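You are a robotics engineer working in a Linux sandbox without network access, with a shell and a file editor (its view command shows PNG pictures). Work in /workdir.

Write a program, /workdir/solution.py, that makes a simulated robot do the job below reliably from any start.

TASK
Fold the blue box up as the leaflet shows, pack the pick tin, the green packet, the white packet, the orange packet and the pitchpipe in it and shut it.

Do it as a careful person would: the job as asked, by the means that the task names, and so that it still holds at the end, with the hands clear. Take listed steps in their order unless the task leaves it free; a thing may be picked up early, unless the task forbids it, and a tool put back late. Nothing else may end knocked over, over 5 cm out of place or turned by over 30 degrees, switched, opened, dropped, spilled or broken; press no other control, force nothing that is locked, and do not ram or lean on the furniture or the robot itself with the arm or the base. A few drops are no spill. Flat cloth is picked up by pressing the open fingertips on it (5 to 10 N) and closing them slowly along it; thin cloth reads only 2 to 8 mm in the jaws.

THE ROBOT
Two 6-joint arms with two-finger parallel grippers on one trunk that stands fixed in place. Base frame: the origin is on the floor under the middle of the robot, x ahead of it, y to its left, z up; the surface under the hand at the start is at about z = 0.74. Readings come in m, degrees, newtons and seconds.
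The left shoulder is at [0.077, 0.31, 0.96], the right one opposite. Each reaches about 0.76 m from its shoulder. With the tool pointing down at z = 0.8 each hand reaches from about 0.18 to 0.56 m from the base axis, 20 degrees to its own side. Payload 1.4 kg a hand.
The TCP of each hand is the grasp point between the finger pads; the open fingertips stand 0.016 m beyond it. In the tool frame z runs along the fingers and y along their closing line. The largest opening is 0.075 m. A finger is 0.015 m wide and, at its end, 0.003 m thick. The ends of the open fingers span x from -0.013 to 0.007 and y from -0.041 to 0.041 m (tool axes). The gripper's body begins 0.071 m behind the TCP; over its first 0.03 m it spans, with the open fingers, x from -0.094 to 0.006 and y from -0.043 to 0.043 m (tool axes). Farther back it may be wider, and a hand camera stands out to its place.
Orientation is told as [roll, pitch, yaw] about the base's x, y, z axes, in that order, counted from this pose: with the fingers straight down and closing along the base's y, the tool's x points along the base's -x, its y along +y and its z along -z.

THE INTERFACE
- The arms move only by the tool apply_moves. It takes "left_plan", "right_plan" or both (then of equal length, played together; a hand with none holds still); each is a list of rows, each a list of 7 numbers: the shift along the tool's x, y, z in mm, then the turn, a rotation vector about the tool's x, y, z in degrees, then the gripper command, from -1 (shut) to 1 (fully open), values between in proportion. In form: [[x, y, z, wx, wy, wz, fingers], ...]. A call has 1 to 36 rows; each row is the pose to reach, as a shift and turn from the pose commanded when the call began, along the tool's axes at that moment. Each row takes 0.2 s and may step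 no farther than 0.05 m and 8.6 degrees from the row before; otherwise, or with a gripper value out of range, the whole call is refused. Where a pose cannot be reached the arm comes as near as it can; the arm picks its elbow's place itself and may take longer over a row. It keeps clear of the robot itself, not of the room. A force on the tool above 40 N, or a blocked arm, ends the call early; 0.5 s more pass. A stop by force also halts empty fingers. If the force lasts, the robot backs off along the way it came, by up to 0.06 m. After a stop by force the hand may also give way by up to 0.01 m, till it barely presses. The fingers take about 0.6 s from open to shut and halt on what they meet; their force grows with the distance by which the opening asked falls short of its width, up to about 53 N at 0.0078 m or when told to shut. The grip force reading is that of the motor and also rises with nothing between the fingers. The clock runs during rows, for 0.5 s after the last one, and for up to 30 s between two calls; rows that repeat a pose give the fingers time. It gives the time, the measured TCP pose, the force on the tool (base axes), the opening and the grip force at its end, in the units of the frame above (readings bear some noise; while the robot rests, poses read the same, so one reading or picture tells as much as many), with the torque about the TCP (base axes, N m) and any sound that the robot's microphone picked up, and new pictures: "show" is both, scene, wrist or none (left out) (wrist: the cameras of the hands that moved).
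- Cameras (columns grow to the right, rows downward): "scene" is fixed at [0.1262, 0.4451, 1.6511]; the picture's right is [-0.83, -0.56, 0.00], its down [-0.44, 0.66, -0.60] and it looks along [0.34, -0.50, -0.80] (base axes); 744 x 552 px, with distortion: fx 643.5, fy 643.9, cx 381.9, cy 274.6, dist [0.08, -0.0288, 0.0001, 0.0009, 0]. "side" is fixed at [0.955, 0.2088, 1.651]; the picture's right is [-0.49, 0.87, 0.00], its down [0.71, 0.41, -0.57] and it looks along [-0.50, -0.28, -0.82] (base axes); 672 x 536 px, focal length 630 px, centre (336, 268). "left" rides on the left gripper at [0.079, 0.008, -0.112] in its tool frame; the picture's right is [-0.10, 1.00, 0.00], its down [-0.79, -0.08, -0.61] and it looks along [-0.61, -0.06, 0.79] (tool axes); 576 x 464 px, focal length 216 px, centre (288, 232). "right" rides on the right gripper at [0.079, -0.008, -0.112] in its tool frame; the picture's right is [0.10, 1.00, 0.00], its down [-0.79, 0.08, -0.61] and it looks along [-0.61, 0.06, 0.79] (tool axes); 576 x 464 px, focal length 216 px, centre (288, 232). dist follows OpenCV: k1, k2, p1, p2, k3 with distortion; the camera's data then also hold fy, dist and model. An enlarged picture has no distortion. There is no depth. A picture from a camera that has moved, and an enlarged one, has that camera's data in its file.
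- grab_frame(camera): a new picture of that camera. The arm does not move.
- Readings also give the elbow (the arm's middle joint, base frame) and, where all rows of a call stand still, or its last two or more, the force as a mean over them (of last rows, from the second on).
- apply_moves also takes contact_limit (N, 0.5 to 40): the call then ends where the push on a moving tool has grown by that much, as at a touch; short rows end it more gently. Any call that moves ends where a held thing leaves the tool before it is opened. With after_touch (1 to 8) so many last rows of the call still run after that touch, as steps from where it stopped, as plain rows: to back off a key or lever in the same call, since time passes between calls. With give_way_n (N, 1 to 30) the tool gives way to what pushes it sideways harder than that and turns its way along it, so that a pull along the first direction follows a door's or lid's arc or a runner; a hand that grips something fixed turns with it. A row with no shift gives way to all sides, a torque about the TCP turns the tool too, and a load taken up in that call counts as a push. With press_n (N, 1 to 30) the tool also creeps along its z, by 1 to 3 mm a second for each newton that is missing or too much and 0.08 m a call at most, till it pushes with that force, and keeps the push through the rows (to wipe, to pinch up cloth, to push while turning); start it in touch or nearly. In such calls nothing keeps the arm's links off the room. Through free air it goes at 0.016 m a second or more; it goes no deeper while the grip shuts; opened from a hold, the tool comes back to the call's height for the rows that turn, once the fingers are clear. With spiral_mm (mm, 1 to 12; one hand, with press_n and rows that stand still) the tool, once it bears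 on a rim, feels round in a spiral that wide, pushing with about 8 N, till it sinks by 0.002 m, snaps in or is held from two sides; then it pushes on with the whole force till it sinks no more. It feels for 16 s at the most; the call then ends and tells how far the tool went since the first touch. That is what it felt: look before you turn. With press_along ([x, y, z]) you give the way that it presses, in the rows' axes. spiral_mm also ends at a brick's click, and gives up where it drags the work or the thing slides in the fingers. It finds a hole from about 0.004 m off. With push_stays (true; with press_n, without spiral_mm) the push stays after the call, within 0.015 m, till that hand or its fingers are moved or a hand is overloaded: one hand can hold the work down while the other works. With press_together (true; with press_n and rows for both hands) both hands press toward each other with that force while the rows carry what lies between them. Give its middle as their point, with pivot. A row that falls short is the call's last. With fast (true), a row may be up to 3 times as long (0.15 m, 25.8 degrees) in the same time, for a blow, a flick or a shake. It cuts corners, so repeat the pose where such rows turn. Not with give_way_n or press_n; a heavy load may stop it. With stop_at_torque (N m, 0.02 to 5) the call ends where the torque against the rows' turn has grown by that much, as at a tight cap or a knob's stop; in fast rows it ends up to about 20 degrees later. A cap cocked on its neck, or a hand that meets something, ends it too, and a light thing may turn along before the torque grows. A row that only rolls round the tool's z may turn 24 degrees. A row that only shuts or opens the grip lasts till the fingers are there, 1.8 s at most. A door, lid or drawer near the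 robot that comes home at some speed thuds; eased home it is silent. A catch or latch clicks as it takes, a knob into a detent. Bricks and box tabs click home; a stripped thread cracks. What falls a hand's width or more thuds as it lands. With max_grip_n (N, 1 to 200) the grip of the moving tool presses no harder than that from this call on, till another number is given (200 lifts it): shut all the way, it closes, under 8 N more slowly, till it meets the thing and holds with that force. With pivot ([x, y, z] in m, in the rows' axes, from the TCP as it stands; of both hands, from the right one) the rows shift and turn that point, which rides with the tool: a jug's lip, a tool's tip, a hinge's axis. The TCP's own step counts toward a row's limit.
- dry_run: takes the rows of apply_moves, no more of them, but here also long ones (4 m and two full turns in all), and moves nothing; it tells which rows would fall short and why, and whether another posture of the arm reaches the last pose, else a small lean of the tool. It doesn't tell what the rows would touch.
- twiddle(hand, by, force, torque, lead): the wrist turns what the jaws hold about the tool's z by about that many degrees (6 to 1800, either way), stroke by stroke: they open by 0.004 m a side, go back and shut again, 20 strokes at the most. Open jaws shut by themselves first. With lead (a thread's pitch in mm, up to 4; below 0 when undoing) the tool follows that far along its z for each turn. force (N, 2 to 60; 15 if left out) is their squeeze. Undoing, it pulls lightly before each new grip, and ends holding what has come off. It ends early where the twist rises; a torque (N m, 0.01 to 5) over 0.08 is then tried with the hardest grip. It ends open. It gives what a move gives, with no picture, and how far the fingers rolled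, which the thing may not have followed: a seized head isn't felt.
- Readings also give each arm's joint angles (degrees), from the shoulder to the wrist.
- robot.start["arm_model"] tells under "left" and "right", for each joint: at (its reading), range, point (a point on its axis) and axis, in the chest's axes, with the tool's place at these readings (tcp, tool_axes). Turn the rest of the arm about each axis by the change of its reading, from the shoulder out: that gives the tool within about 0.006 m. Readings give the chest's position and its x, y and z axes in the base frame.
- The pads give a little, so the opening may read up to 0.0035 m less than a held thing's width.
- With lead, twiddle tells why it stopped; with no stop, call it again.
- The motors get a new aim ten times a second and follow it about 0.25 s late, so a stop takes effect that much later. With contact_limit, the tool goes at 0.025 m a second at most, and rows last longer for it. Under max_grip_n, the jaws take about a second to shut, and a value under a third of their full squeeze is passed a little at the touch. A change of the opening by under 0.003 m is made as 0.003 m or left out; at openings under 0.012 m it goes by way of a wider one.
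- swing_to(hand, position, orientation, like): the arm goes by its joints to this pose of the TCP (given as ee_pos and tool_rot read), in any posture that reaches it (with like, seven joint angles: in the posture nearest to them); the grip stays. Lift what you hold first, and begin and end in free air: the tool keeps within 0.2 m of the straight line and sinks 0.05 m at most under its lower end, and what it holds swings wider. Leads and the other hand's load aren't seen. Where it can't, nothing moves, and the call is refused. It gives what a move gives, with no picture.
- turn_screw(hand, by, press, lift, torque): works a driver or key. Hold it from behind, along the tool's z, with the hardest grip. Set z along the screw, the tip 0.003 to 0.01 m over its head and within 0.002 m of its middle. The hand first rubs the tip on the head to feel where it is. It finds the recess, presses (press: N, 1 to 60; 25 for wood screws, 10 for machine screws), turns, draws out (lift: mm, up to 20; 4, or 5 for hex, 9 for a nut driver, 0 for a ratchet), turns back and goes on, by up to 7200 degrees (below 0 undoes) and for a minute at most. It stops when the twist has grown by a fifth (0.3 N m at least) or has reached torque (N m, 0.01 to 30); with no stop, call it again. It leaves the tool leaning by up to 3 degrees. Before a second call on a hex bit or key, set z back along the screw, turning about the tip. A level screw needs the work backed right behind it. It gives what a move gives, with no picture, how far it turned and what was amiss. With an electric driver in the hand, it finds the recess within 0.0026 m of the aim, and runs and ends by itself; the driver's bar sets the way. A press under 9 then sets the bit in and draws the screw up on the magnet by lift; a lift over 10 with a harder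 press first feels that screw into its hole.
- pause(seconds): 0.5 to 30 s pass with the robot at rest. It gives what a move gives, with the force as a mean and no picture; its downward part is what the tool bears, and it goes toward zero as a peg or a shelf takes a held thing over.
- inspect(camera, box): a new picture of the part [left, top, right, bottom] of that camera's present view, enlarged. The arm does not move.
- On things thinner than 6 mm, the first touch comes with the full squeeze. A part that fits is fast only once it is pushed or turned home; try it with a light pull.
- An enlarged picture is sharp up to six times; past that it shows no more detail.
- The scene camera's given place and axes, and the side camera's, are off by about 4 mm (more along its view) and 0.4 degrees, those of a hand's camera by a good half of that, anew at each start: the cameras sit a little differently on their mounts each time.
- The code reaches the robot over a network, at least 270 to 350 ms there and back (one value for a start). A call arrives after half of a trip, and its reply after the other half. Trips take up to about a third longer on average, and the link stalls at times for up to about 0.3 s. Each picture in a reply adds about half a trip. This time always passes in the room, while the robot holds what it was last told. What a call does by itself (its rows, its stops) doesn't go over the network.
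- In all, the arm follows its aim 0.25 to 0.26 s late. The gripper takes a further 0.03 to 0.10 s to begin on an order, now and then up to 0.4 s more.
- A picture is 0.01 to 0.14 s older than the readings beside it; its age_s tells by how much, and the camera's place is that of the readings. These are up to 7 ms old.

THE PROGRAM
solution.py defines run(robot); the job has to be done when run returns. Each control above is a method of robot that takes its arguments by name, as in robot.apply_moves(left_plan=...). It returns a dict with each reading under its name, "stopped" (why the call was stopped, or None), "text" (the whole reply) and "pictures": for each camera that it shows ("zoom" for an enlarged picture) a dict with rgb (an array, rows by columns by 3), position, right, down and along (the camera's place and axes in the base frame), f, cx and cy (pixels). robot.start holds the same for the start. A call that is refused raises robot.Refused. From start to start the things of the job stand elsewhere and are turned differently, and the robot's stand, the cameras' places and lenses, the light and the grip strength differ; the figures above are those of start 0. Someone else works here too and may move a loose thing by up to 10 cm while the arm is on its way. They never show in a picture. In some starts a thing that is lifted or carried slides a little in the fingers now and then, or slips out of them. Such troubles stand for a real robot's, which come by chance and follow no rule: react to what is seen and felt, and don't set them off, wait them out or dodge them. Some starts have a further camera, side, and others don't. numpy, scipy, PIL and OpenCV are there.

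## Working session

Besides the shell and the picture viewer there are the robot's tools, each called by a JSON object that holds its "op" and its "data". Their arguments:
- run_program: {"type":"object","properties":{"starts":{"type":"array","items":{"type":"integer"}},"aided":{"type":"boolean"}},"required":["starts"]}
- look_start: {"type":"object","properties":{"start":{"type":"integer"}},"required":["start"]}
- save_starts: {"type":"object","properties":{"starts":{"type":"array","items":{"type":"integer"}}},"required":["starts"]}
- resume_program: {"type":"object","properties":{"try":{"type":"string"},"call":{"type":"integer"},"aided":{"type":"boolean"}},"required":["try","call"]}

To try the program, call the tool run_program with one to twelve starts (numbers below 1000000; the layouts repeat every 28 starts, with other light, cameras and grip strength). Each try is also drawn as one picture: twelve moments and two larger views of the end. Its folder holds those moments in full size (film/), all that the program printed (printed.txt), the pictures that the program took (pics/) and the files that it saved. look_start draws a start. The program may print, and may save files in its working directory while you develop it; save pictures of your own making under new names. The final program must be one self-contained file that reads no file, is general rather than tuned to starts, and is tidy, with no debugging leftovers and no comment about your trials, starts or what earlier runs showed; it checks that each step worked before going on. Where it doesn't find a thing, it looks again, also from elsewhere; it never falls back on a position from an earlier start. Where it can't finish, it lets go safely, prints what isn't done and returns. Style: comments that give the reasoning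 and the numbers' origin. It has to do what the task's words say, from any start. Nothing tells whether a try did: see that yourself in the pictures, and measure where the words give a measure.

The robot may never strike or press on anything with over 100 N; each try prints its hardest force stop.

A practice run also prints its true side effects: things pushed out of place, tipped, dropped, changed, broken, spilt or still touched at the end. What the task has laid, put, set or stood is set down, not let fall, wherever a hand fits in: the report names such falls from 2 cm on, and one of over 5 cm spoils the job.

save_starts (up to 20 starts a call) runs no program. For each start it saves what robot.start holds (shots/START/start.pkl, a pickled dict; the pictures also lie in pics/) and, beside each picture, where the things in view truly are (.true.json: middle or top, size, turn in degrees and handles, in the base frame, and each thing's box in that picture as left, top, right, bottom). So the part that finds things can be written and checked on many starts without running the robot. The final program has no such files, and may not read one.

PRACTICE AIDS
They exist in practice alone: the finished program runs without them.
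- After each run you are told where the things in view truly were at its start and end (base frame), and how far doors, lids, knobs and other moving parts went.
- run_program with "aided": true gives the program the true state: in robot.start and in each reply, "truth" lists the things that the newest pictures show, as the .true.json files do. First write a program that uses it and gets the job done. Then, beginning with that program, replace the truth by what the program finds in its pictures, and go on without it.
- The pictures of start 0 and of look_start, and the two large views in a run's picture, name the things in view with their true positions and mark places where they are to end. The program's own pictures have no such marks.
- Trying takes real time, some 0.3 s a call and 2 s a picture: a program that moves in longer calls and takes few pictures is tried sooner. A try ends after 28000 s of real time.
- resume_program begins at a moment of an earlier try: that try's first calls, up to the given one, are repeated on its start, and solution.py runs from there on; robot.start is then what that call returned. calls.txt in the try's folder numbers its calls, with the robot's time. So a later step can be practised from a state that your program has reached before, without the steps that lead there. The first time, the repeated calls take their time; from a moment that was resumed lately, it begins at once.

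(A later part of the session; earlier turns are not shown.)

```bash
cd /workdir && cat src/90_dev.py; cat exp/note.py; cat exp/x6.py | tail -60; cat tools/lg.sh
```

```text
# ---- dev only
import pickle,time,os,sys,glob,traceback
np.set_printoptions(suppress=True,linewidth=200,precision=1); cv2.setNumThreads(1)
STOP=None; CHEAT=False; ZOOM=True
TRUE={'left side':'left side','right side':'right side','left front ear':'left front ear','right front ear':'right front ear','left back ear':'left back ear','right back ear':'right back ear','front wall':'front','wall top':'top','inner wall':'inner','back wall':'back','lid':'lid','lid flap':'flap','left lid wing':'left wing','right lid wing':'right wing'}
def ab(n): return ''.join(w[0] for w in n.split()) if ' ' in n else n
def caller():
    f=sys._getframe(2); skip=('go','play','travel','travel_alone','approach','<lambda>','hold','bear','grip','dplay','dlook','g','look','attempt','views','view','<listcomp>')
    while f.f_code.co_name in skip: f=f.f_back
    return f'{f.f_code.co_name}:{f.f_lineno}'
class Tap:
    def __init__(s,robot): s.r=robot; s.start=dict(robot.start); s.Refused=robot.Refused; s.n=0; s.seen={}; s.truth={}; s.pics=[]; s.job=None; s.take(robot.start)
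    def take(s,r):
        ch=''
        for t in r.get('truth',[]):
            s.truth[t['name']]=t
            if 'now' in t and t['name'][9:] in TRUE:
                k=TRUE[t['name'][9:]]
                if abs(t['now']-s.seen.get(k,0))>=1.5: ch+=f" {ab(k)}:{t['now']:.0f}"; s.seen[k]=t['now']
        return ch
    def box(s):
        b=s.truth.get('blue box'); return b and on_table(*b['centre'][:2],b['yaw']+90)
    def __getattr__(s,k):
        f=getattr(s.r,k)
        def g(**kw):
            r=f(**kw); s.n+=1; ch=s.take(r); J=s.job
            if k=='grab_frame': s.pics.append((kw['camera'],{**J.hands.reply,**r}))
            elif k=='swing_to': LOG.write(f">> {s.n} RESYNC {kw['hand']} {caller()}\n")
            elif k=='apply_moves' and J.box is not None:
                o=''; H=J.hands; H.reply=r; B=J.box.frame
                for h in HANDS:
                    p=(inverse(B)@H.tip(h))[:3,3]*1000
                    if p[2]<125 and (h+'_plan' in kw or ch): o+=f" {h[0]}({p[0]:.0f},{p[1]:.0f},{p[2]:.0f})w{H.width(h):.0f}F{tuple(int(round(x)) for x in B[:3,:3].T@r[h+'_ft_force'])}".replace(', ',',')
                if s.box() is not None:
                    b=s.truth['blue box']; c=apply(inverse(B),b['centre'])*1000-s.bias; o+=f" box({c[0]:.0f},{c[1]:.0f},{c[2]:.0f}){wrap(b['yaw']+90-heading(B)):.0f}/{b.get('tilt')}"
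                x=' '.join(l[:100] for l in r['text'].split('\n') if 'heard' in l or 'stopped' in l or 'reach' in l)
                LOG.write(f"{s.n} {caller()}{o}{ch} {x}\n"); LOG.flush()
            return r
        return g
    bias=np.zeros(3)
def small(r):
    r=dict(r); r['pictures']={c:{**p,'rgb':cv2.imencode('.png',np.asarray(p['rgb']))[1]} for c,p in r['pictures'].items()}; r.pop('arm_model',0); return r
def dump(J,tag,**more):
    T=J.hands.robot; T.k=getattr(T,'_k',0) if '_k' in T.__dict__ else 0; T._k=T.k+1
    pickle.dump(dict(tag=tag,pics=[(c,small(r)) for c,r in T.pics],mount=J.eyes.errors,cov=J.eyes.covariance,offset=J.hands.offset,truth=dict(T.truth),seen=dict(T.seen),model=MODEL,**more),open(f'look{T.n:03d}.pkl','wb')); T.pics=[]
class DevJob(Job):
    def look(s,step_back=False):
        T=s.hands.robot; T.pics=[]; prior=(s.box.frame,dict(s.box.angles)); doubts=dict(s.doubts); tag=caller(); t0=time.process_time(); views=[]
        ok=False; v0=s.eyes.views
        def keep(h):
            views[:]=v0(h); return list(views)
        s.eyes.views=keep
        try: r=super().look(step_back); ok=True; return r
        finally:
            s.eyes.views=v0; views=views if ok else []
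            o=f'{T.n} LOOK {tag} {len(T.pics)}p {time.process_time()-t0:.1f}s {"/".join(str(int(x)) for x in agreement(views,s.box)) if views else "FAILED"}'
            if T.box() is not None:
                e=inverse(s.box.frame)@T.box(); o+=f' e({e[0,3]*1000-T.bias[0]:.0f},{e[1,3]*1000-T.bias[1]:.0f}){heading(e):.1f}'
            o+=''.join(f' {ab(k)}:{s.angle(k):.0f}'+(f'({T.seen.get(k,0):.0f})' if T.truth else '') for k in PANELS if k in doubts or (T.truth and abs(s.angle(k)-T.seen.get(k,0))>6))
            LOG.write(o+'\n'); LOG.flush(); dump(s,tag,prior=prior,doubts=doubts,result=(s.box.frame,dict(s.box.angles)))
            if CHEAT and T.truth: s.box=s.box.folded({k:T.seen[k] for k in doubts if k in T.seen})
    def has_moved(s,thing,views):
        a=s.places[thing]; r=super().has_moved(thing,views)
        if s.places[thing] is not a: LOG.write(f'>> refound {gap(a,s.places[thing])[0]*1000:.0f}{s.errors([thing])}\n')
        return r
    def errors(s,things):
        T=s.hands.robot; o=''
        for th in things:
            t=T.truth.get(th.name); f=s.places.get(th)
            if f is None: o+=f' {th.name[:5]}:--'
            elif t: e=(np.array(t['centre'])-f[:3,3]-s.box.frame[:3,:3]@T.bias/1000)*1000; o+=f" {th.name[:5]}:({e[0]:.0f},{e[1]:.0f}){0 if th.round else wrap(heading(f)-t['yaw'],180):.0f}"
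        return o
    def locate(s,thing,hand):
        T=s.hands.robot; T.pics=[]; tag=caller(); old=s.places.get(thing)
        try: super().locate(thing,hand)
        finally:
            LOG.write(f"{T.n} LOCATE {tag} {len(T.pics)}p{s.errors([thing])} moved {0 if old is None or thing not in s.places else gap(old,s.places[thing])[0]*1000:.0f}\n"); dump(s,tag,thing=thing.name,old=old,table=s.table,result=(s.box.frame,dict(s.box.angles)))
    def survey(s):
        T=s.hands.robot
        try: super().survey()
        finally:
            if T.box() is not None and s.box: e=inverse(s.box.frame)@T.box(); T.bias=np.r_[e[:2,3]*1000,0]
            LOG.write(f'SURVEY table {s.table[:2,3]*1000} {heading(s.table):.1f} box {s.box.frame[:2,3]*1000} {heading(s.box.frame):.0f} bias {T.bias[:2]}{s.errors(THINGS)} off {s.hands.offset} m {[s.eyes.errors[h][:3] for h in HANDS]}\n'.replace('array',''))
    def tour(s):
        v=super().tour(); dump(s,'survey',table=s.table,result=(s.box.frame,{})); return v
def state(J):
    T=J.hands.robot
    return dict(aim=J.hands.aim,opening=J.hands.opening,errors=J.eyes.errors,cov=J.eyes.covariance,fixed=J.eyes.fixed,table=J.table,box=(J.box.frame,J.box.angles),station=J.station,doubts=J.doubts,
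        places={t.name:f for t,f in J.places.items()},packed=[t.name for t in J.packed],seen=T.seen,truth=T.truth,bias=T.bias,n=T.n,model=MODEL,clock=J.hands.reply['clock'],ee=J.hands.reply['right_ee_pos'])
def run(robot):
    global LOG,MODEL
    LOG=open('log.txt','w'); T=Tap(robot); first=0; S=None
    if robot.start['clock']>1:
        for f in sorted(glob.glob('/workdir/runs/*/state_*.pkl'))[::-1]:
            if abs(float(f.split('_')[-1][:-4])-robot.start['clock'])<8:
                S=pickle.load(open(f,'rb'))
                if np.abs(np.array(S['ee'])-robot.start['right_ee_pos']).max()<.003: break
                S=None
        T.start.update({k:v for k,v in S['model'].items() if k not in T.start}); T.start.setdefault('pictures',{})
    MODEL={k:T.start[k] for k in('arm_model','chest position','chest axes')}
    J=T.job=DevJob(T)
    if S:
        H=J.hands; H.aim,H.opening=S['aim'],S['opening']; J.eyes.errors,J.eyes.covariance,J.eyes.fixed=S['errors'],S['cov'],S['fixed']; H.offset={h:J.eyes.errors[h,'joints'] for h in HANDS}; J.table,J.station,J.doubts=S['table'],S['station'],S['doubts']; J.box=Box(*S['box'])
        N={t.name:t for t in THINGS}; J.places={N[k]:f for k,f in S['places'].items()}; J.packed={N[k] for k in S['packed']}; T.seen,T.truth,T.bias,T.n=S['seen'],S['truth'],S['bias'],S['n']; first=S['next']
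    say=lambda *a:(LOG.write('>> '+' '.join(map(str,a))+'\n'),LOG.flush())
    globals()['print']=say; t0=time.time(); res='done'
    for k,step in list(enumerate(J.steps()))[first:]:
        try: step()
        except Trouble as e: res=f'NOT DONE {step.__name__}: {e}'; say(res); J.let_go(); break
        except Exception: res='CRASH '+step.__name__; say(res,traceback.format_exc()); break
        say('END',step.__name__,'call',T.n,f"t={J.hands.reply['clock']:.0f} real={time.time()-t0:.0f} cpu={time.process_time():.0f}")
        pickle.dump({**state(J),'next':k+1},open(f"state_{T.n}_{J.hands.reply['clock']:.2f}.pkl",'wb'))
        if step.__name__==STOP: break
    sys.stdout.write(res+'\n')
def note(s,tag,h='right'):
    H=s.hands; B=s.box.frame; t=inverse(B)@H.tip(h); w=H.width(h); T=H.robot
    a,b=[apply(t,[0,k*w/2*MM,0])*1000 for k in (1,-1)]
    c=T.box(); c=inverse(B)@c
    sys.stdout.write(f"{tag} {a} {b} w{w:.1f} g{H.reply[h+'_gripper_force']:.0f} F{np.round(B[:3,:3].T@H.reply[h+'_ft_force'])} box{c[:2,3]*1000-T.bias[:2]} {({ab(k):round(v) for k,v in T.seen.items() if abs(v)>1})}\n".replace('  ',' ').replace('[ ','['))
def note(s,tag,h='right'):
    H=s.hands; B=s.box.frame; t=inverse(B)@H.tip(h); w=H.width(h); T=H.robot
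    a,b=[apply(t,[0,k*w/2*MM,0])*1000 for k in (1,-1)]
    c=T.box(); c=inverse(B)@c
    sys.stdout.write(f"{tag} {a} {b} w{w:.1f} g{H.reply[h+'_gripper_force']:.0f} F{np.round(B[:3,:3].T@H.reply[h+'_ft_force'])} box{c[:2,3]*1000-T.bias[:2]} {({ab(k):round(v) for k,v in T.seen.items() if abs(v)>1})}\n".replace('  ',' ').replace('[ ','['))
def exp(s):
    T=s.hands.robot; rows=[]
    for (G,P,A),(panel,edge,out,yaw,lean) in zip(VARS,(('left side',(0,133.2),(0,1),0,(0,0)),('right side',(0,-133.2),(0,-1),0,(0,0)))):
        out=np.array(out); f=int(np.sign(rot_z(yaw)[:2, 1] @ out)); ims=[]
        def shot(tag):
            note(s,tag); H=s.hands; p=np.array([0,f*H.width('right')/2-0,14.5])-[79,-8,-112]; R=np.array([[.1,1,0],[-.79,.08,-.61],[-.61,.06,.79]]); l=R@p; x,y=288+216*l[0]/l[2],232+216*l[1]/l[2]
            z=T.inspect(camera='right',box=[int(x-22),int(y-22),int(x+22),int(y+22)])['pictures']['zoom']['rgb']; ims.append(cv2.resize(np.asarray(z),(260,260),interpolation=cv2.INTER_AREA))
        def outer(rock,beyond,z=0): return Tip((*(edge+out*beyond),z),lean-rock*out,yaw,74,f)
        def inner(rock,width=72): return Tip((*(edge-out*76),CARD),lean-rock*out,yaw,width,-f,squeeze=True)
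        s.approach(right=outer(-7,8,70)); s.go(right=[outer(-7,8,12)])
        s.go(step=8,right=[outer(-7,8,2),outer(-7,8).pressing(3),outer(-7,-3).pressing(3,-2*out)])
        s.go(step=8,right=[outer(-2.5,-3).pressing(P-4)]); shot(f'{G}')
        s.hands.go(s.box.frame,{'right':[inner(-2.5).pressing(P-2,-A*out)]},dwell=.6,max_grip_n=G); shot('grip')
        for r in (4,10,16):
            s.go(right=[inner(r,71).pressing(P,-A*out)]); shot(r)
        s.hands.opening['right']=74
        s.hands.go(s.box.frame,{'right':[inner(16,74).but(squeeze=False).shifted(0,0,4)]},max_grip_n=200); s.go(right=[inner(15,74).but(squeeze=False).shifted(*(out*10),70)])
        rows.append(np.hstack(ims))
    cv2.imwrite('zoom.png',np.vstack(rows)[:,:,::-1])
VARS=[(11,18,2),(5,16,0)]
DevJob.exp=exp; DevJob.steps=lambda s:[s.exp]*20; STOP='exp'
#!/bin/bash
# lg.sh run from to : condensed log
f=/workdir/runs/$1/log.txt
if [ -z "$2" ]; then grep -a "^>>\|LOOK until\|FAILED\|stopped\|reach" $f | sed 's/LOOK until:[0-9]* //; s/ real=.*//; s/[0-9]p [0-9.]*s //' | cut -c1-170; else awk -v a=$2 -v b=$3 '{if($1+0>0)n=$1+0; if(n>=a&&n<=b)print}' $f | cut -c1-${4:-170}; fi
```

```bash
cd /workdir && ls runs | tail -12; tools/lg.sh 070_start4 | tail -42
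```

```text
069_start2
069_start7
069_start9
070_start0
070_start10
070_start2
070_start4
070_start7
070_start9
071_start4
072_start4
073_start4
>> END fold_flap call 723 t=1090
735 419/394 e(-1,0)-0.2 lw:1(0)
747 423/402 e(-1,1)-0.2 lw:1(0)
759 419/391 e(-1,1)-0.3 lw:2(0)
771 411/385 e(-1,1)0.0 lw:1(0)
783 412/389 e(-1,0)0.3 lw:2(2)
>> Could not fold the left wing (could not prise up the left wing); looking again.
789 456/433 e(-1,0)0.5
801 405/383 e(-1,1)-0.3 lw:2(2)
813 393/379 e(-1,1)0.2 ls:83(89) lw:2(2)
814 reach_for_box:1379 r(0,-89,71)w44F(3,2,0) box(-1,1,1)0/0 
817 LOOK reach_for_box:1380 678/598 e(-1,2)0.2
835 414/386 e(-1,1)0.2 lw:1(2)
847 416/391 e(-1,1)0.3 lw:1(2)
859 413/389 e(-1,1)-0.2 lw:2(2)
>> Could not fold the left wing (could not prise up the left wing); looking again.
865 458/434 e(-1,1)-0.1
877 403/383 e(-1,1)0.2 ls:83(89) lw:4(4)
889 401/382 e(-1,2)-0.5 ls:82(89) lw:5(4)
901 378/363 e(-1,1)-0.3 ls:80(89) lw:9(8)
915 478/439 e(-1,2)-0.3 ls:79(89) lw:99(99)
927 510/475 e(-1,1)0.2 ls:78(89) lbe:96(89) rw:0(0)
939 502/468 e(-1,1)0.4 ls:76(89) lbe:96(89) rw:0(0)
951 512/477 e(-1,1)-0.4 ls:75(89) lbe:96(89) rw:0(0)
963 512/479 e(-2,1)-0.2 ls:73(89) lbe:96(89) rw:3(3)
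975 507/468 e(-2,1)-0.0 ls:72(89) lbe:96(89) rw:4(3)
>> Could not fold the right wing (could not prise up the right wing); looking again.
981 554/513 e(-2,1)-0.1 ls:72(89) lbe:96(89)
993 511/479 e(-1,1)-0.3 ls:71(89) lbe:96(88) rw:14(15)
1007 633/538 e(-2,2)-0.6 ls:68(89) lbe:96(88) rw:92(93)
>> END fold_wings call 1007 t=1504
1025 451/407 e(-2,0)-0.2 ls:74(89) lbe:96(88)
1047 631/504 e(-1,1)-0.3 ls:74(89) lbe:96(88)
1065 525/447 e(-1,1)-0.2 ls:74(89) lbe:96(88)
1087 585/516 e(-1,2)0.4 lbe:95(88)
1109 596/520 e(-1,2)0.4
1131 511/455 e(-1,1)-0.4
1153 508/448 e(-1,1)-0.3 rfe:81(90)
>> END pack call 1153 t=1697
>> Could not shut the lid (the left hand does not reach [ 0.3 -0.   0.8]); looking again.
1159 561/494 e(-1,1)-0.3 rfe:81(90)
>> NOT DONE shut: could not shut the lid
```

```bash
cd /workdir && cat src/30_vision.py | sed -n 1,330p
```

```text
# --------------------------------------------------------------------------- pictures

# Hues as (log(red / green), log(blue / green)), counted from that of the table's wood in the same
# picture, which takes out each camera's cast. They are medians over many pictures.
WOOD = (0.14, -0.29)
HUES = {'wood': (0, 0), 'planks': (0.13, 0.19), 'grey': (-0.125, 0.26), 'blue': (-0.53, 0.65),
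        'red': (0.75, 0.17), 'green': (-0.58, -0.19), 'orange': (0.48, -0.57)}
GREYS = ('grey', 'white', 'black')
COLOURS = [*HUES, 'white', 'black']


class View:
    """A picture with its camera. `pose` has the picture's right, down and along as its axes."""

    def __init__(self, picture, camera):
        self.camera = camera
        axes = np.array([picture['right'], picture['down'], picture['along']]).T
        self.pose = pose(picture['position'], Rotation.from_matrix(axes).as_matrix())
        self.seat, self.joints = self.pose, None  # for a hand's camera: on the tool, and the arm's
        self.focal = np.array([picture['f'], picture.get('fy', picture['f'])])
        # The given centre counts from the picture's corner, array indices from a pixel's middle.
        self.centre = np.array([picture['cx'], picture['cy']]) - 0.5
        self.dist = np.array(picture.get('dist', np.zeros(5)), float)

        smooth = cv2.GaussianBlur(np.asarray(picture['rgb'], np.float32), (0, 0), 0.7)
        self.blueness = smooth[..., 2] - smooth[..., 0]
        logs = np.log(smooth + 4)
        hue, light = logs[..., [0, 2]] - logs[..., [1]], logs[..., 1]
        woody = np.all(np.abs(hue - WOOD) < (0.13, 0.14), -1) & (light > 3.5)
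        enough = woody.mean() > 0.01
        hue -= np.median(hue[woody], 0) if enough else WOOD
        light = light - (np.median(light[woody]) if enough else 4.9)
        self.label = np.uint8(np.argmin([((hue - h) ** 2).sum(-1) for h in np.float32(list(HUES.values()))], 0))
        grey = self.label == COLOURS.index('grey')
        self.label[grey & (light > -0.25)] = COLOURS.index('white')
        self.label[grey & (light < -0.35)] = COLOURS.index('black')
        # The arms are grey, black and white; thin grey lines are only blue and wood blurred.
        square = np.ones((5, 5), np.uint8)
        self.hidden = cv2.dilate(cv2.morphologyEx(np.uint8(grey) * 255, cv2.MORPH_OPEN, square), square)

    def shows(self, *colours):
        """1 where the picture has one of these colours, else 0."""
        return np.float32([name in colours for name in COLOURS])[self.label]

    def pixels(self, local):
        """Pixels of points given in the camera's own frame."""
        xy = local[..., :2] / np.maximum(local[..., 2:], 1e-3)
        if self.dist.any():
            k1, k2, p1, p2, k3 = self.dist
            x, y = xy[..., 0], xy[..., 1]
            r = np.minimum(x * x + y * y, 1.5)
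            s = 1 + r * (k1 + r * (k2 + r * k3))
            xy = np.stack([x * s + 2 * p1 * x * y + p2 * (r + 2 * x * x),
                           y * s + p1 * (r + 2 * y * y) + 2 * p2 * x * y], -1)
        return xy * self.focal + self.centre

    def project(self, points):
        return self.pixels(apply(inverse(self.pose), points))

    def rays(self, pixels):
        """Directions, in the camera's own frame, of the rays through these pixels."""
        xy = (pixels - self.centre) / self.focal
        ones = np.ones(xy.shape[:-1] + (1,))
        for _ in range(4 if self.dist.any() else 0):
            xy = xy + (pixels - self.pixels(np.concatenate([xy, ones], -1))) / self.focal
        return np.concatenate([xy, ones], -1)

    def shadow(self, points, level):
        """Where these points seem to lie on a level."""
        eye = self.pose[:3, 3]
        return eye + (points - eye) * (eye[2] - level) / np.maximum(eye[2] - points[:, 2:], 0.01)

    def within(self, pixels, margin):
        size = np.array(self.label.shape[::-1])
        return np.all((pixels > margin) & (pixels < size - 1 - margin), -1)


def sample(image, pixels):
    """Interpolated values at an array of pixels (rows x columns x 2); 0 outside the picture."""
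    pixels = np.clip(pixels, -1e4, 1e4).astype(np.float32)
    return cv2.remap(image, pixels[..., 0], pixels[..., 1], cv2.INTER_LINEAR)


# --------------------------------------------------------------------------- seen from above

class Plan:
    """A square grid on a level, in which pictures and outlines are compared as seen from above."""

    def __init__(self, middle, half, cell, level=TABLE):
        self.middle, self.cell, self.half = np.array(middle[:2]), cell, round(half / cell)
        self.level = level

    def points(self):
        steps = np.arange(-self.half, self.half + 1) * self.cell
        x, y = np.meshgrid(steps + self.middle[0], steps + self.middle[1])
        return np.stack([x, y, np.full_like(x, self.level)], -1)

    def picture(self, view, image):
        return sample(image, view.project(self.points))

    def draw(self, outlines):
        canvas = np.zeros((2 * self.half + 1,) * 2, np.uint8)
        for outline in outlines:
            corners = ((outline[:, :2] - self.middle) / self.cell + self.half) * 16
            cv2.fillPoly(canvas, [np.round(corners).astype(np.int32)], 255, cv2.LINE_AA, 4)
        return canvas.astype(np.float32) / 255

    def mean(self, within, without=()):
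        """Weights that give a picture's mean within some outlines, but not within others."""
        area = np.maximum(self.draw(within) - self.draw(without), 0)
        return area / area.sum()


def match(views, image, stencil, size, middle, span, cell, yaws, level=TABLE):
    """The frame, within `span` of `middle`, at which a shape of this size fits the views best.

    Also gives its score in each view. The scores are cubed before they are summed, so that
    views in which something stands in the way count for little."""
    small, shifts = Plan(middle, size, cell, level), Plan(middle, span, cell, level)
    large = Plan(middle, (small.half + shifts.half) * cell, cell, level)
    maps = [(view, large.picture(view, image(view))) for view in views]
    best = -1.0, 0.0, on_table(*middle[:2])
    for yaw in yaws:
        frame = on_table(*middle[:2], yaw)
        scores = np.array([cv2.matchTemplate(seen, stencil(small, view, frame), cv2.TM_CCORR)
                           for view, seen in maps])
        total = (np.maximum(scores, 0) ** 3).sum(0)
        at = np.unravel_index(total.argmax(), total.shape)
        if total[at] > best[0]:
            best = total[at], scores[:, at[0], at[1]], on_table(*shifts.points[at][:2], yaw)
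    return best[2], best[1]


def find_table(views):
    """The frame at the table's front right corner: wood within its two edges, none outside."""
    def stencil(plan, view, frame):
        def bands(near, far):
            return [apply(frame, rectangle(near, far, near, 0.62)),
                    apply(frame, rectangle(near, 0.48, near, far))]
        return plan.mean(bands(0, 0.04)) - plan.mean(bands(-0.04, 0.04), bands(0, 0.04))

    def image(view):  # the blank may overhang the edge, so blue tells nothing
        return view.shows('wood') + 0.5 * view.shows('blue')

    frame, _ = match(views, image, stencil, 0.66, (0.45, -0.35), 0.4, 0.01, range(-60, 61, 3))
    yaws = heading(frame) + np.arange(-3, 3.1, 0.5)
    return match(views, image, stencil, 0.66, frame[:3, 3], 0.03, 0.003, yaws)[0]


def find_box(views, box, span, turn):
    """The box, folded as it is, moved to where its outline covers most blue and least else."""
    def stencil(plan, view, frame):
        return plan.mean([view.shadow(o, TABLE) for o in Box(frame, box.angles).outlines()])

    def image(view):  # an arm may hide part of it, so grey tells nothing
        return 2 * view.shows('blue') + view.shows(*GREYS) - 1

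    yaws = heading(box.frame) + np.arange(-turn, turn + 0.1, 3)
    frame, _ = match(views, image, stencil, 0.33, box.frame[:3, 3], span, 0.006, yaws)
    yaws = heading(frame) + np.arange(-3, 3.1, 1)
    return Box(match(views, image, stencil, 0.33, frame[:3, 3], 0.015, 0.003, yaws)[0], box.angles)


def fit_thing(views, thing, middle, span, yaws):
    """The frame, at the height of `middle`, at which a thing's top has its colour and what is
    around it has not; and its score in each view. Its sides may be in the shade and don't count."""
    base, top = middle[2], middle[2] + thing.size[2] * MM

    def stencil(plan, view, frame):
        def outline(margin, *heights):
            foot = apply(frame, thing.footprint(margin))[:, :2]
            corners = np.vstack([np.insert(foot, 2, z, axis=1) for z in heights])
            return [cv2.convexHull(np.float32(view.shadow(corners, top)[:, :2]))[:, 0]]
        return plan.mean(outline(0, top)) - plan.mean(outline(6, base, top), outline(0, base, top))

    def image(view):  # the print is grey, or blurs into other hues, so it is closed over
        square = np.ones((5, 5) if view.joints is None else (9, 9))
        return np.maximum(view.shows(*GREYS), cv2.morphologyEx(view.shows(thing.colour), cv2.MORPH_CLOSE, square))

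    frame, scores = match(views, image, stencil, 0.07, middle, span, 0.002, [0] if thing.round else yaws, top)
    frame[2, 3] = base
    return frame, scores


def find_thing(views, thing, middle, span, ground, close):
    """A thing's frame, or None. `ground` tells the height at which it would lie at some points (nan
    where it can't). With `close`, only what a hand's camera shows counts as found."""
    plan = Plan(middle, span, 0.004, TABLE + 0.012)
    spot = Plan(middle, 0.055, 0.004)
    ring = np.linalg.norm(spot.points[..., :2] - spot.middle, axis=-1)
    core, around = ring < 0.015, (ring > 0.038) & (ring < 0.052)
    weights = np.float32(core / core.sum() - around / around.sum())
    scores = np.array([cv2.filter2D(plan.picture(view, view.shows(thing.colour)), -1, weights)
                       for view in views])
    heights = ground(plan.points)
    total = (np.maximum(scores - 0.15, 0) ** 2).sum(0) * np.isfinite(heights)
    found = []
    for _ in range(3):
        at = np.unravel_index(total.argmax(), total.shape)
        if total[at] < 0.05:
            break
        best = [views[i] for i in np.argsort(-scores[:, at[0], at[1]])[:4]]
        frame, fits = fit_thing(best, thing, [*plan.points[at][:2], heights[at]], 0.02, range(0, 180, 6))
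        score = max(fit * (view.joints is not None or not close) for view, fit in zip(best, fits))
        if score > 0.55:  # a thing in full view scores 0.8 to 0.95, a corner of an arm under 0.5
            found.append((score ** 3 * total[at], frame))
        total[np.linalg.norm(plan.points - plan.points[at], axis=-1) < 0.04] = 0
    return max(found, key=lambda pair: pair[0])[1] if found else None


# --------------------------------------------------------------------------- the box's rims

def first_hit(to_camera, rays):
    """The index of the panel whose face each ray meets first (-1: none)."""
    depth, index = np.full(len(rays), np.inf), np.full(len(rays), -1)
    for i, (name, t) in enumerate(to_camera.items()):
        eye, d, outline = inverse(t)[:3, 3], rays @ t[:3, :3], PANELS[name].outline
        along = ((CARD * MM if eye[2] > 0 else 0.0) - eye[2]) / (d[:, 2] + 1e-12)
        xy = eye[:2] + along[:, None] * d[:, :2]
        hit = (along > 0) & (along < depth) & np.all((xy > outline.min(0)) & (xy < outline.max(0)), 1)
        if hit.any():
            hit[hit] = inside(outline, xy[hit])
        if name == 'floor':
            hit &= ~(inside(SLOTS[0], xy) | inside(SLOTS[1], xy))
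        depth[hit], index[hit] = along[hit], i
    return index


def visible_rims(view, poses, only):
    """The points of some panels' rims at which the picture should turn from blue to something else.

    Gives each one's panel, its place in the camera's frame, its pixel and the outward direction."""
    to_camera = {name: inverse(view.pose) @ t for name, t in poses.items()}
    parts = []
    for name in only:
        t, (rim, outward, cut) = to_camera[name], RIMS[name]
        up = np.array([0, 0, math.copysign(CARD / 2 * MM, inverse(t)[2, 3])])
        local = apply(t, rim + up)
        at = view.pixels(local)
        tangent = outward[:, [1, 0, 2]] * [1, -1, 0]
        normal = unit((view.pixels(apply(t, rim + up + MM * tangent)) - at)[:, ::-1] * [1, -1] + 1e-9)
        out = ((view.pixels(apply(t, rim + up + MM * outward)) - at) * normal).sum(1)
        normal *= np.sign(out)[:, None]
        # A cut edge is brown: where it is 2 px wide it shows even in front of another panel.
        brown = cut & (((view.pixels(apply(t, rim - up)) - at) * normal).sum(1) > 2)
        keep = view.within(at, 4) & (local[:, 2] > 0.03) & (np.abs(out) > 0.12)
        index = np.full(len(rim), list(PANELS).index(name))
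        parts.append([part[keep] for part in (index, local, at, normal, brown)])
    index, local, at, normal, brown = map(np.concatenate, zip(*parts))
    rays = view.rays(np.vstack([at + step * normal for step in (-1.2, 2, 4)]))
    own, near, far = first_hit(to_camera, rays).reshape(3, -1)
    keep = (own == index) & (brown | ((near < 0) & (far < 0)))
    return index[keep], local[keep], at[keep], normal[keep]


def find_rims(view, pixels, normals, reach):
    """How far along each normal the blue ends (px), whether it does so within reach, and whether
    the place is in view at all."""
    if not len(pixels):
        return np.zeros(0), np.zeros(0, bool), np.zeros(0, bool)
    steps = np.arange(-reach - 2.5, reach + 2.51, 0.5)
    line = pixels[:, None] + steps[None, :, None] * normals[:, None]
    blue, hidden = sample(view.blueness, line), sample(view.hidden, line)
    offsets, before = steps[4:-4], blue[:, :-8]
    fall = blue[:, 2:-6] - blue[:, 6:-2]
    clear = np.maximum(hidden[:, 4:-4], hidden[:, 8:]) < 25
    good = (before > 15) & (fall > 0.35 * before) & clear
    good[:, 1:-1] &= (fall[:, 1:-1] >= fall[:, :-2]) & (fall[:, 1:-1] >= fall[:, 2:])
    good[:, [0, -1]] = False
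    best = np.argmin(np.where(good, np.abs(offsets), 1e9), 1).clip(1, len(offsets) - 2)
    rows = np.arange(len(pixels))
    a, b, c = (fall[rows, best + k] for k in (-1, 0, 1))
    peak = np.clip(0.25 * (a - c) / np.minimum(a - 2 * b + c, -1e-6), -0.25, 0.25)
    return offsets[best] + peak, good[rows, best], clear[:, len(offsets) // 2]


def agreement(views, box, only=tuple(PANELS)):
    """How many points of these panels' rims are in view, and how many of those are where told."""
    poses, in_view, met = box.poses(), 0, 0
    for view in views:
        _, _, pixels, normals = visible_rims(view, poses, only)
        _, found, clear = find_rims(view, pixels, normals, 1.5 if view.joints is None else 3)
        in_view, met = in_view + (found | clear).sum(), met + found.sum()
    return in_view, met


def creased(box, name, angle):
    """The box with one crease folded. The wall's top is too narrow to see, and goes with the inner wall."""
    return box.folded({name: angle, **({'top': 0.82 * angle} if name == 'inner' else {})})


def seek_creases(views, box, ranges):
    """Find one crease after the other within its range. Gives the merit of the result, the share
    of those panels' rims that it explains, and the box."""
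    def merit(box, panels):
        in_view, met = agreement(views, box, panels)
        return met - 0.4 * in_view, met / max(in_view, 1)

    for name, (low, high) in ranges.items():
        # Steps that move the panel's far end by about 3 mm.
        far = max(np.abs((PANELS[n].outline - PANELS[name].point[:2]) @ PANELS[name].axis[[1, 0]]).max()
                  for n in carried_by(name))
        angles = np.arange(low, high + 0.1, max(1.5, 0.17 / far))
        merits = [merit(creased(box, name, angle), carried_by(name))[0] for angle in angles]
        box = creased(box, name, angles[np.argmax(merits - 0.1 * np.abs(angles - box.angles.get(name, 0)))])
    return *merit(box, {n: 0 for name in ranges for n in carried_by(name)}), box


class Eyes:
    """Takes pictures, and fits the box to them, and with it the errors of cameras and joints."""

    def __init__(self, robot, hands):
        self.robot, self.hands = robot, hands
        self.fixed = [name for name in ('side', 'scene') if name in robot.start['pictures']]
        self.forget()

    def forget(self):
        """Start the errors (mm, degrees) anew, with the spreads that the robot's data sheet tells."""
        spreads = {name: (4, 4, 7, 0.5, 0.5, 0.5) for name in self.fixed}
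        for hand in HANDS:
            spreads.update({hand: (2.5, 2.5, 4.5, 0.25, 0.25, 0.25), (hand, 'joints'): (2.5,) * 6})
        self.errors = {key: np.zeros(6) for key in spreads}
        self.covariance = np.diag(np.ravel(list(spreads.values())) ** 2)
        self.hands.offset = {hand: self.errors[hand, 'joints'] for hand in HANDS}

    def learn(self, change, covariance):
        for error, more in zip(self.errors.values(), change.reshape(-1, 6)):
```

```bash
cd /workdir && sed -n 330,460p src/30_vision.py
```

```text
        for error, more in zip(self.errors.values(), change.reshape(-1, 6)):
            error += more
        # The arms sag differently in each posture, so their offsets never count as quite known.
        drift = [0.1 if isinstance(key, tuple) else 0 for key in self.errors]
        self.covariance = covariance + np.diag(np.repeat(drift, 6) ** 2)

    def feel(self, hand, height):
        """Learn from shut fingers that rest at a known height. Pictures alone hardly tell a camera
        that sits too high on its hand from a hand that is too high."""
        tool, points, axes = self.hands.links(hand)
        tip = min(apply(tool @ TIP, rectangle(-6, 6, -2.5, 2.5) * MM), key=lambda corner: corner[2])
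        rise = np.radians(np.cross(axes, tip - points)[:, 2]) / MM
        row = np.ravel([rise * (key == (hand, 'joints')) for key in self.errors])
        gain = self.covariance @ row / (row @ self.covariance @ row + 0.5)
        self.learn(gain * (height - tip[2]) / MM, self.covariance - np.outer(gain, row @ self.covariance))

    def views(self, hands):
        return [self.view(camera) for camera in (*self.fixed, *hands)]

    def view(self, camera):
        view = View(self.robot.grab_frame(camera=camera)['pictures'][camera], camera)
        if camera in HANDS:
            view.seat = inverse(read_pose(self.hands.reply, camera)) @ view.pose
            view.joints = self.hands.joints(camera)
        self.place(view)
        return view

    def place(self, view, mount=0.0, offset=0.0):
        """Give a view its true pose. Returns its arm's joint axes as (points, directions)."""
        mount = self.errors[view.camera] + mount
        view.pose = view.seat @ pose(mount[:3] * MM, rot_vec(mount[3:]))
        if view.joints is None:
            return None
        q = view.joints + self.hands.offset[view.camera] + offset
        tool, *axes = self.hands.chain[view.camera].forward(q)
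        view.pose = tool @ view.pose
        return axes

    def fit(self, views, box, play, reaches, learn=False):
        """The box that fits the rims best, by least squares with each unknown's spread as a prior.

        The unknowns, in mm and degrees: the box's place, its creases (`play` gives their spreads),
        a small error of each view's own and, to `learn` them, the cameras' mounts and the joints'
        offsets. The rims are sought anew for each of the `reaches` (mm)."""
        spread = {'box': [30, 30, 10], 'creases': [play.get(name, 1e-3) for name in PANELS]}
        for i, view in enumerate(views):
            spread[i] = np.repeat((0.4, 0.03) if view.joints is None else (0.8, 0.25), 3)
        prior = np.diag(np.concatenate(list(spread.values())) ** -2.0)
        own = len(prior)
        if learn:
            prior = block_diag(prior, np.linalg.inv(self.covariance))
            spread.update(self.errors)
        ends = np.cumsum([0] + [len(s) for s in spread.values()])
        column = {key: slice(a, b) for key, a, b in zip(spread, ends, ends[1:])}
        x, information = np.zeros(len(prior)), prior
        hangs = np.array([[n in carried_by(crease) for crease in PANELS] for n in PANELS])

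        def value(key):
            return x[column[key]] if key in column else 0.0

        def moved():
            dx, dy, turn = value('box')
            angles = {n: box.angles.get(n, 0.0) + d for n, d in zip(PANELS, value('creases'))}
            return Box(box.frame @ pose((dx * MM, dy * MM, 0), rot_z(turn)), angles)

        for reach in reaches:
            now, rows, misses, scales = moved(), [], [], []
            poses = now.poses()
            creases = ([apply(t, PANELS[n].point) for n, t in poses.items()],
                       [t[:3, :3] @ PANELS[n].axis for n, t in poses.items()])
            for i, view in enumerate(views):
                arm = self.place(view, value(i) + value(view.camera), value((view.camera, 'joints')))
                index, local, pixels, normals = visible_rims(view, poses, PANELS)
                if len(index) < 10:
                    continue
                span = max(2, round(reach * MM * view.focal[0] / np.median(local[:, 2])))
                miss, found, _ = find_rims(view, pixels, normals, span)
                # How far a rim's image moves along its normal for each m that its point moves.
                across = normals * view.focal / local[:, 2:]
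                pull = np.c_[across, -(across * local[:, :2]).sum(1) / local[:, 2]] @ view.pose[:3, :3].T
                moment = np.cross(apply(view.pose, local), pull)

                def by_turns(points, axes):
                    return np.radians(moment @ np.transpose(axes) + pull @ np.cross(points, axes).T)

                def by_motion(t):
                    return np.c_[pull @ t[:3, :3] * MM, by_turns([t[:3, 3]] * 3, t[:3, :3].T)]

                jac = np.zeros((len(index), len(x)))
                jac[:, column['box']] = by_motion(now.frame)[:, [0, 1, 5]]
                jac[:, column['creases']] = by_turns(*creases) * hangs[index]
                jac[:, column[i]] = -by_motion(view.pose)
                if learn:
                    jac[:, column[view.camera]] = jac[:, column[i]]
                    if arm:
                        jac[:, column[view.camera, 'joints']] = -by_turns(*arm)
                rows.append(jac[found])
                misses.append(miss[found])
                scales.append(np.full(found.sum(), 0.3 + span / 4))
            if not rows:
                break
            jac, miss, scale = map(np.concatenate, (rows, misses, scales))
            step = np.zeros(len(x))
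            for _ in range(4):
                # Neighbouring points share their errors, so each counts as if 2 px were its noise.
                weight = 0.25 / (1 + ((miss - jac @ step) / scale) ** 2)
                information = (jac.T * weight) @ jac + prior
                step = np.linalg.solve(information, jac.T @ (weight * miss) - prior @ x)
            x += step
        if learn:
            self.learn(x[own:], np.linalg.inv(information)[own:, own:])
        for i, view in enumerate(views):
            self.place(view, value(i))
        return moved()

    def track(self, views, box, ranges):
        """The box after small moves, and with the creases in `ranges` anywhere within those."""
        play = {name: 4 for name in PANELS if abs(box.angles.get(name, 0)) > 3}
        box = self.fit(views, box, play, (10, 5))
        if ranges:
            found = [seek_creases(views, box, ranges)]
            if found[0][1] < 0.7:  # the first search took the last crease to be where it should
                name, (low, high) = list(ranges.items())[-1]
                found += [seek_creases(views, creased(box, name, a), ranges) for a in np.arange(low, high, 15)]
            box = max(found, key=lambda result: result[0])[2]
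        return self.fit(views, box, {**play, **dict.fromkeys(ranges, 8)}, (5, 3, 2))
```

```bash
cd /workdir && tools/lg.sh 070_start4 724 748 200; echo; tools/lg.sh 070_start0 244 290 200
```

```text
724 prise:1512 r(190,92,70)w73F(4,3,1) box(-0,0,1)-0/0 
727 LOOK prise:1512 3p 0.3s 438/416 e(-0,-0)-0.3
728 prise:1514 r(192,92,14)w73F(-5,-4,1) box(-0,-0,4)-0/2 
729 prise:1515 r(191,93,1)w72F(-6,-5,12) box(-0,-0,11)-0/8 
730 prise:1516 r(191,91,-0)w62F(2,2,18) box(1,2,12)-0/8 
731 prise:1517 r(190,87,11)w48F(-5,-9,28) box(1,2,12)-0/9 
732 prise:1519 r(192,88,76)w72F(-3,-2,-2) box(1,4,1)-0/0 back:10 
735 LOOK until:1107 3p 0.3s 419/394 e(-1,0)-0.2 lw:1(0)
736 prise:1512 r(192,93,70)w72F(-8,-5,-1) box(-1,0,1)-0/0 
739 LOOK prise:1512 3p 0.3s 437/411 e(-1,0)-0.1
740 prise:1514 r(190,92,14)w72F(-5,-4,1) box(-1,0,6)-0/4 
741 prise:1515 r(190,94,0)w72F(2,0,14) box(0,0,13)-0/9 
742 prise:1516 r(191,92,-1)w62F(-2,0,16) box(1,4,14)-0/10 
743 prise:1517 r(189,87,11)w48F(-5,-7,25) box(0,2,14)-0/10 
744 prise:1519 r(193,86,77)w72F(0,0,-2) box(-0,5,1)-0/0 
747 LOOK until:1107 3p 0.3s 423/402 e(-1,1)-0.2 lw:1(0)
748 prise:1512 r(193,93,71)w72F(-6,-4,0) box(-1,1,1)-0/0 

246 LOOK until:1107 4p 0.4s 912/852 e(-1,-1)0.2
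247 reach_for_box:1379 r(1,-91,74)w45F(-1,0,0) box(-1,-1,2)0/0 
250 LOOK reach_for_box:1380 3p 0.3s 790/749 e(-1,-1)0.3
251 tow:1435 r(0,-87,20)w2F(0,-1,4) box(-2,-1,1)0/0 rs:90 
252 tow:1437 r(-1,-85,20)w2F(-4,0,3) box(-5,3,2)1/0 
253 tow:1438 r(2,-90,72)w44F(1,1,-2) box(-5,3,2)1/0 rs:80 
256 LOOK settle:1461 3p 0.3s 799/756 e(-1,0)-0.4
257 roll_front:1625 l(7,111,71)w34F(0,-1,2) r(-176,-44,100)w0F(-1,-1,1) box(-1,0,2)-0/0 
261 LOOK roll_front:1625 4p 0.4s 906/808 e(-1,0)-0.4
262 roll_front:1627 l(5,91,14)w34F(-5,3,1) box(-1,0,2)-0/0 
263 roll_front:1628 l(6,83,2)w2F(-3,2,15) r(-176,-45,100)w0F(1,2,0) box(-1,-3,1)1/0 ls:88 
264 roll_inner_wall:1673 r(-184,-44,5)w0F(0,0,2) box(-1,-3,1)1/0 
265 roll_inner_wall:1674 l(6,83,2)w2F(0,1,16) r(-129,-48,75)w0F(-4,1,0) box(-0,-3,1)1/0 inner:25 top:15 front:32 
266 roll_inner_wall:1681 l(5,84,2)w2F(0,0,16) r(-62,-46,22)w30F(-2,-1,4) box(-1,-3,1)-0/0 rfe:89 inner:70 top:78 front:87 rs:89 
267 roll_inner_wall:1683 l(5,84,2)w2F(1,-1,17) r(-60,-46,10)w26F(-4,-1,4) box(-2,-2,1)-0/0 inner:74 top:84 
268 roll_inner_wall:1686 l(5,84,2)w2F(0,0,17) r(-62,-45,9)w21F(2,1,4) box(-2,-2,1)-0/0 inner:81 front:89 
269 roll_inner_wall:1686 l(5,84,2)w2F(1,0,16) r(-63,-45,9)w18F(2,2,4) box(-2,-2,1)-0/0 inner:91 top:76 
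270 roll_inner_wall:1686 l(5,84,2)w2F(0,0,16) r(-65,-45,10)w14F(3,2,1) box(-1,-2,1)-0/0 inner:103 top:71 
271 roll_inner_wall:1691 l(5,84,2)w2F(0,1,16) r(-67,-46,10)w9F(2,2,0) box(-1,-2,1)-0/0 inner:107 top:73 
272 roll_inner_wall:1691 r(-67,-46,10)w9F(2,2,1) box(-1,-2,1)-0/0 
273 roll_inner_wall:1691 r(-68,-46,10)w9F(3,2,0) box(-1,-2,1)-0/0 
274 roll_inner_wall:1692 r(-68,-45,10)w16F(-2,-2,1) box(-1,-2,1)-0/0 
275 roll_inner_wall:1693 r(-70,-57,77)w40F(1,1,-2) box(-1,-2,1)-0/0 
276 roll_front:1636 r(-65,-46,58)w0F(-1,0,1) box(-1,-2,1)-0/0 
277 roll_front:1637 l(6,84,2)w2F(0,0,17) r(-68,-49,49)w0F(-1,-3,25) box(-1,-2,1)1/0 top:79 inner:100 
278 roll_front:1638 r(-66,-45,73)w0F(0,0,-2) box(-1,-2,1)1/0 
279 roll_front:1636 r(-68,-15,58)w0F(0,0,2) box(-1,-2,1)1/0 
280 roll_front:1637 r(-70,-20,49)w0F(-1,-2,22) box(-1,-2,1)1/0 
281 roll_front:1638 r(-66,-15,73)w0F(0,0,-2) box(-1,-2,1)1/0 
282 roll_front:1639 l(6,90,70)w30F(1,0,-2) box(-1,-4,1)1/0 
286 LOOK until:1107 4p 1.2s 708/602 e(-0,0)0.4 front:88(89) inner:95(100) ls:86(88) rs:88(89)
287 roll_front:1625 l(4,94,67)w34F(2,-1,1) r(-65,-43,79)w0F(2,0,-2) box(-0,0,1)0/0 
```

```bash
cd /workdir && grep -a -i "click\|heard" runs/070_start*/log.txt | cut -c1-260; tools/lg.sh 070_start0 287 340 150 | grep -a "LOOK\|top\|inner\|>>"; ls runs/070_start0 | head -8
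```

```text
runs/070_start4/log.txt:687 roll_front:1637 l(5,86,2)w2F(0,1,17) r(-67,-48,48)w0F(-2,-3,22) box(-1,0,1)1/0 top:80 inner:98 heard: click, click
291 LOOK roll_front:1625 4p 0.4s 803/751 e(-1,0)0.4
304 LOOK until:1107 4p 0.4s 721/611 e(-0,-0)0.1
309 LOOK roll_front:1625 4p 0.4s 792/729 e(-1,-0)0.2
322 LOOK until:1107 4p 0.4s 717/599 e(-0,0)-0.4 lbe:97(90)
327 LOOK roll_front:1625 4p 0.4s 809/747 e(-0,0)-0.4 lbe:98(90)
340 LOOK until:1107 4p 0.4s 764/650 e(-1,0)0.3 lbe:98(90)
>> NOT DONE build_front: could not lock the front wall
calls.txt
film
film.png
log.txt
look026.pkl
look031.pkl
look038.pkl
look044.pkl
```

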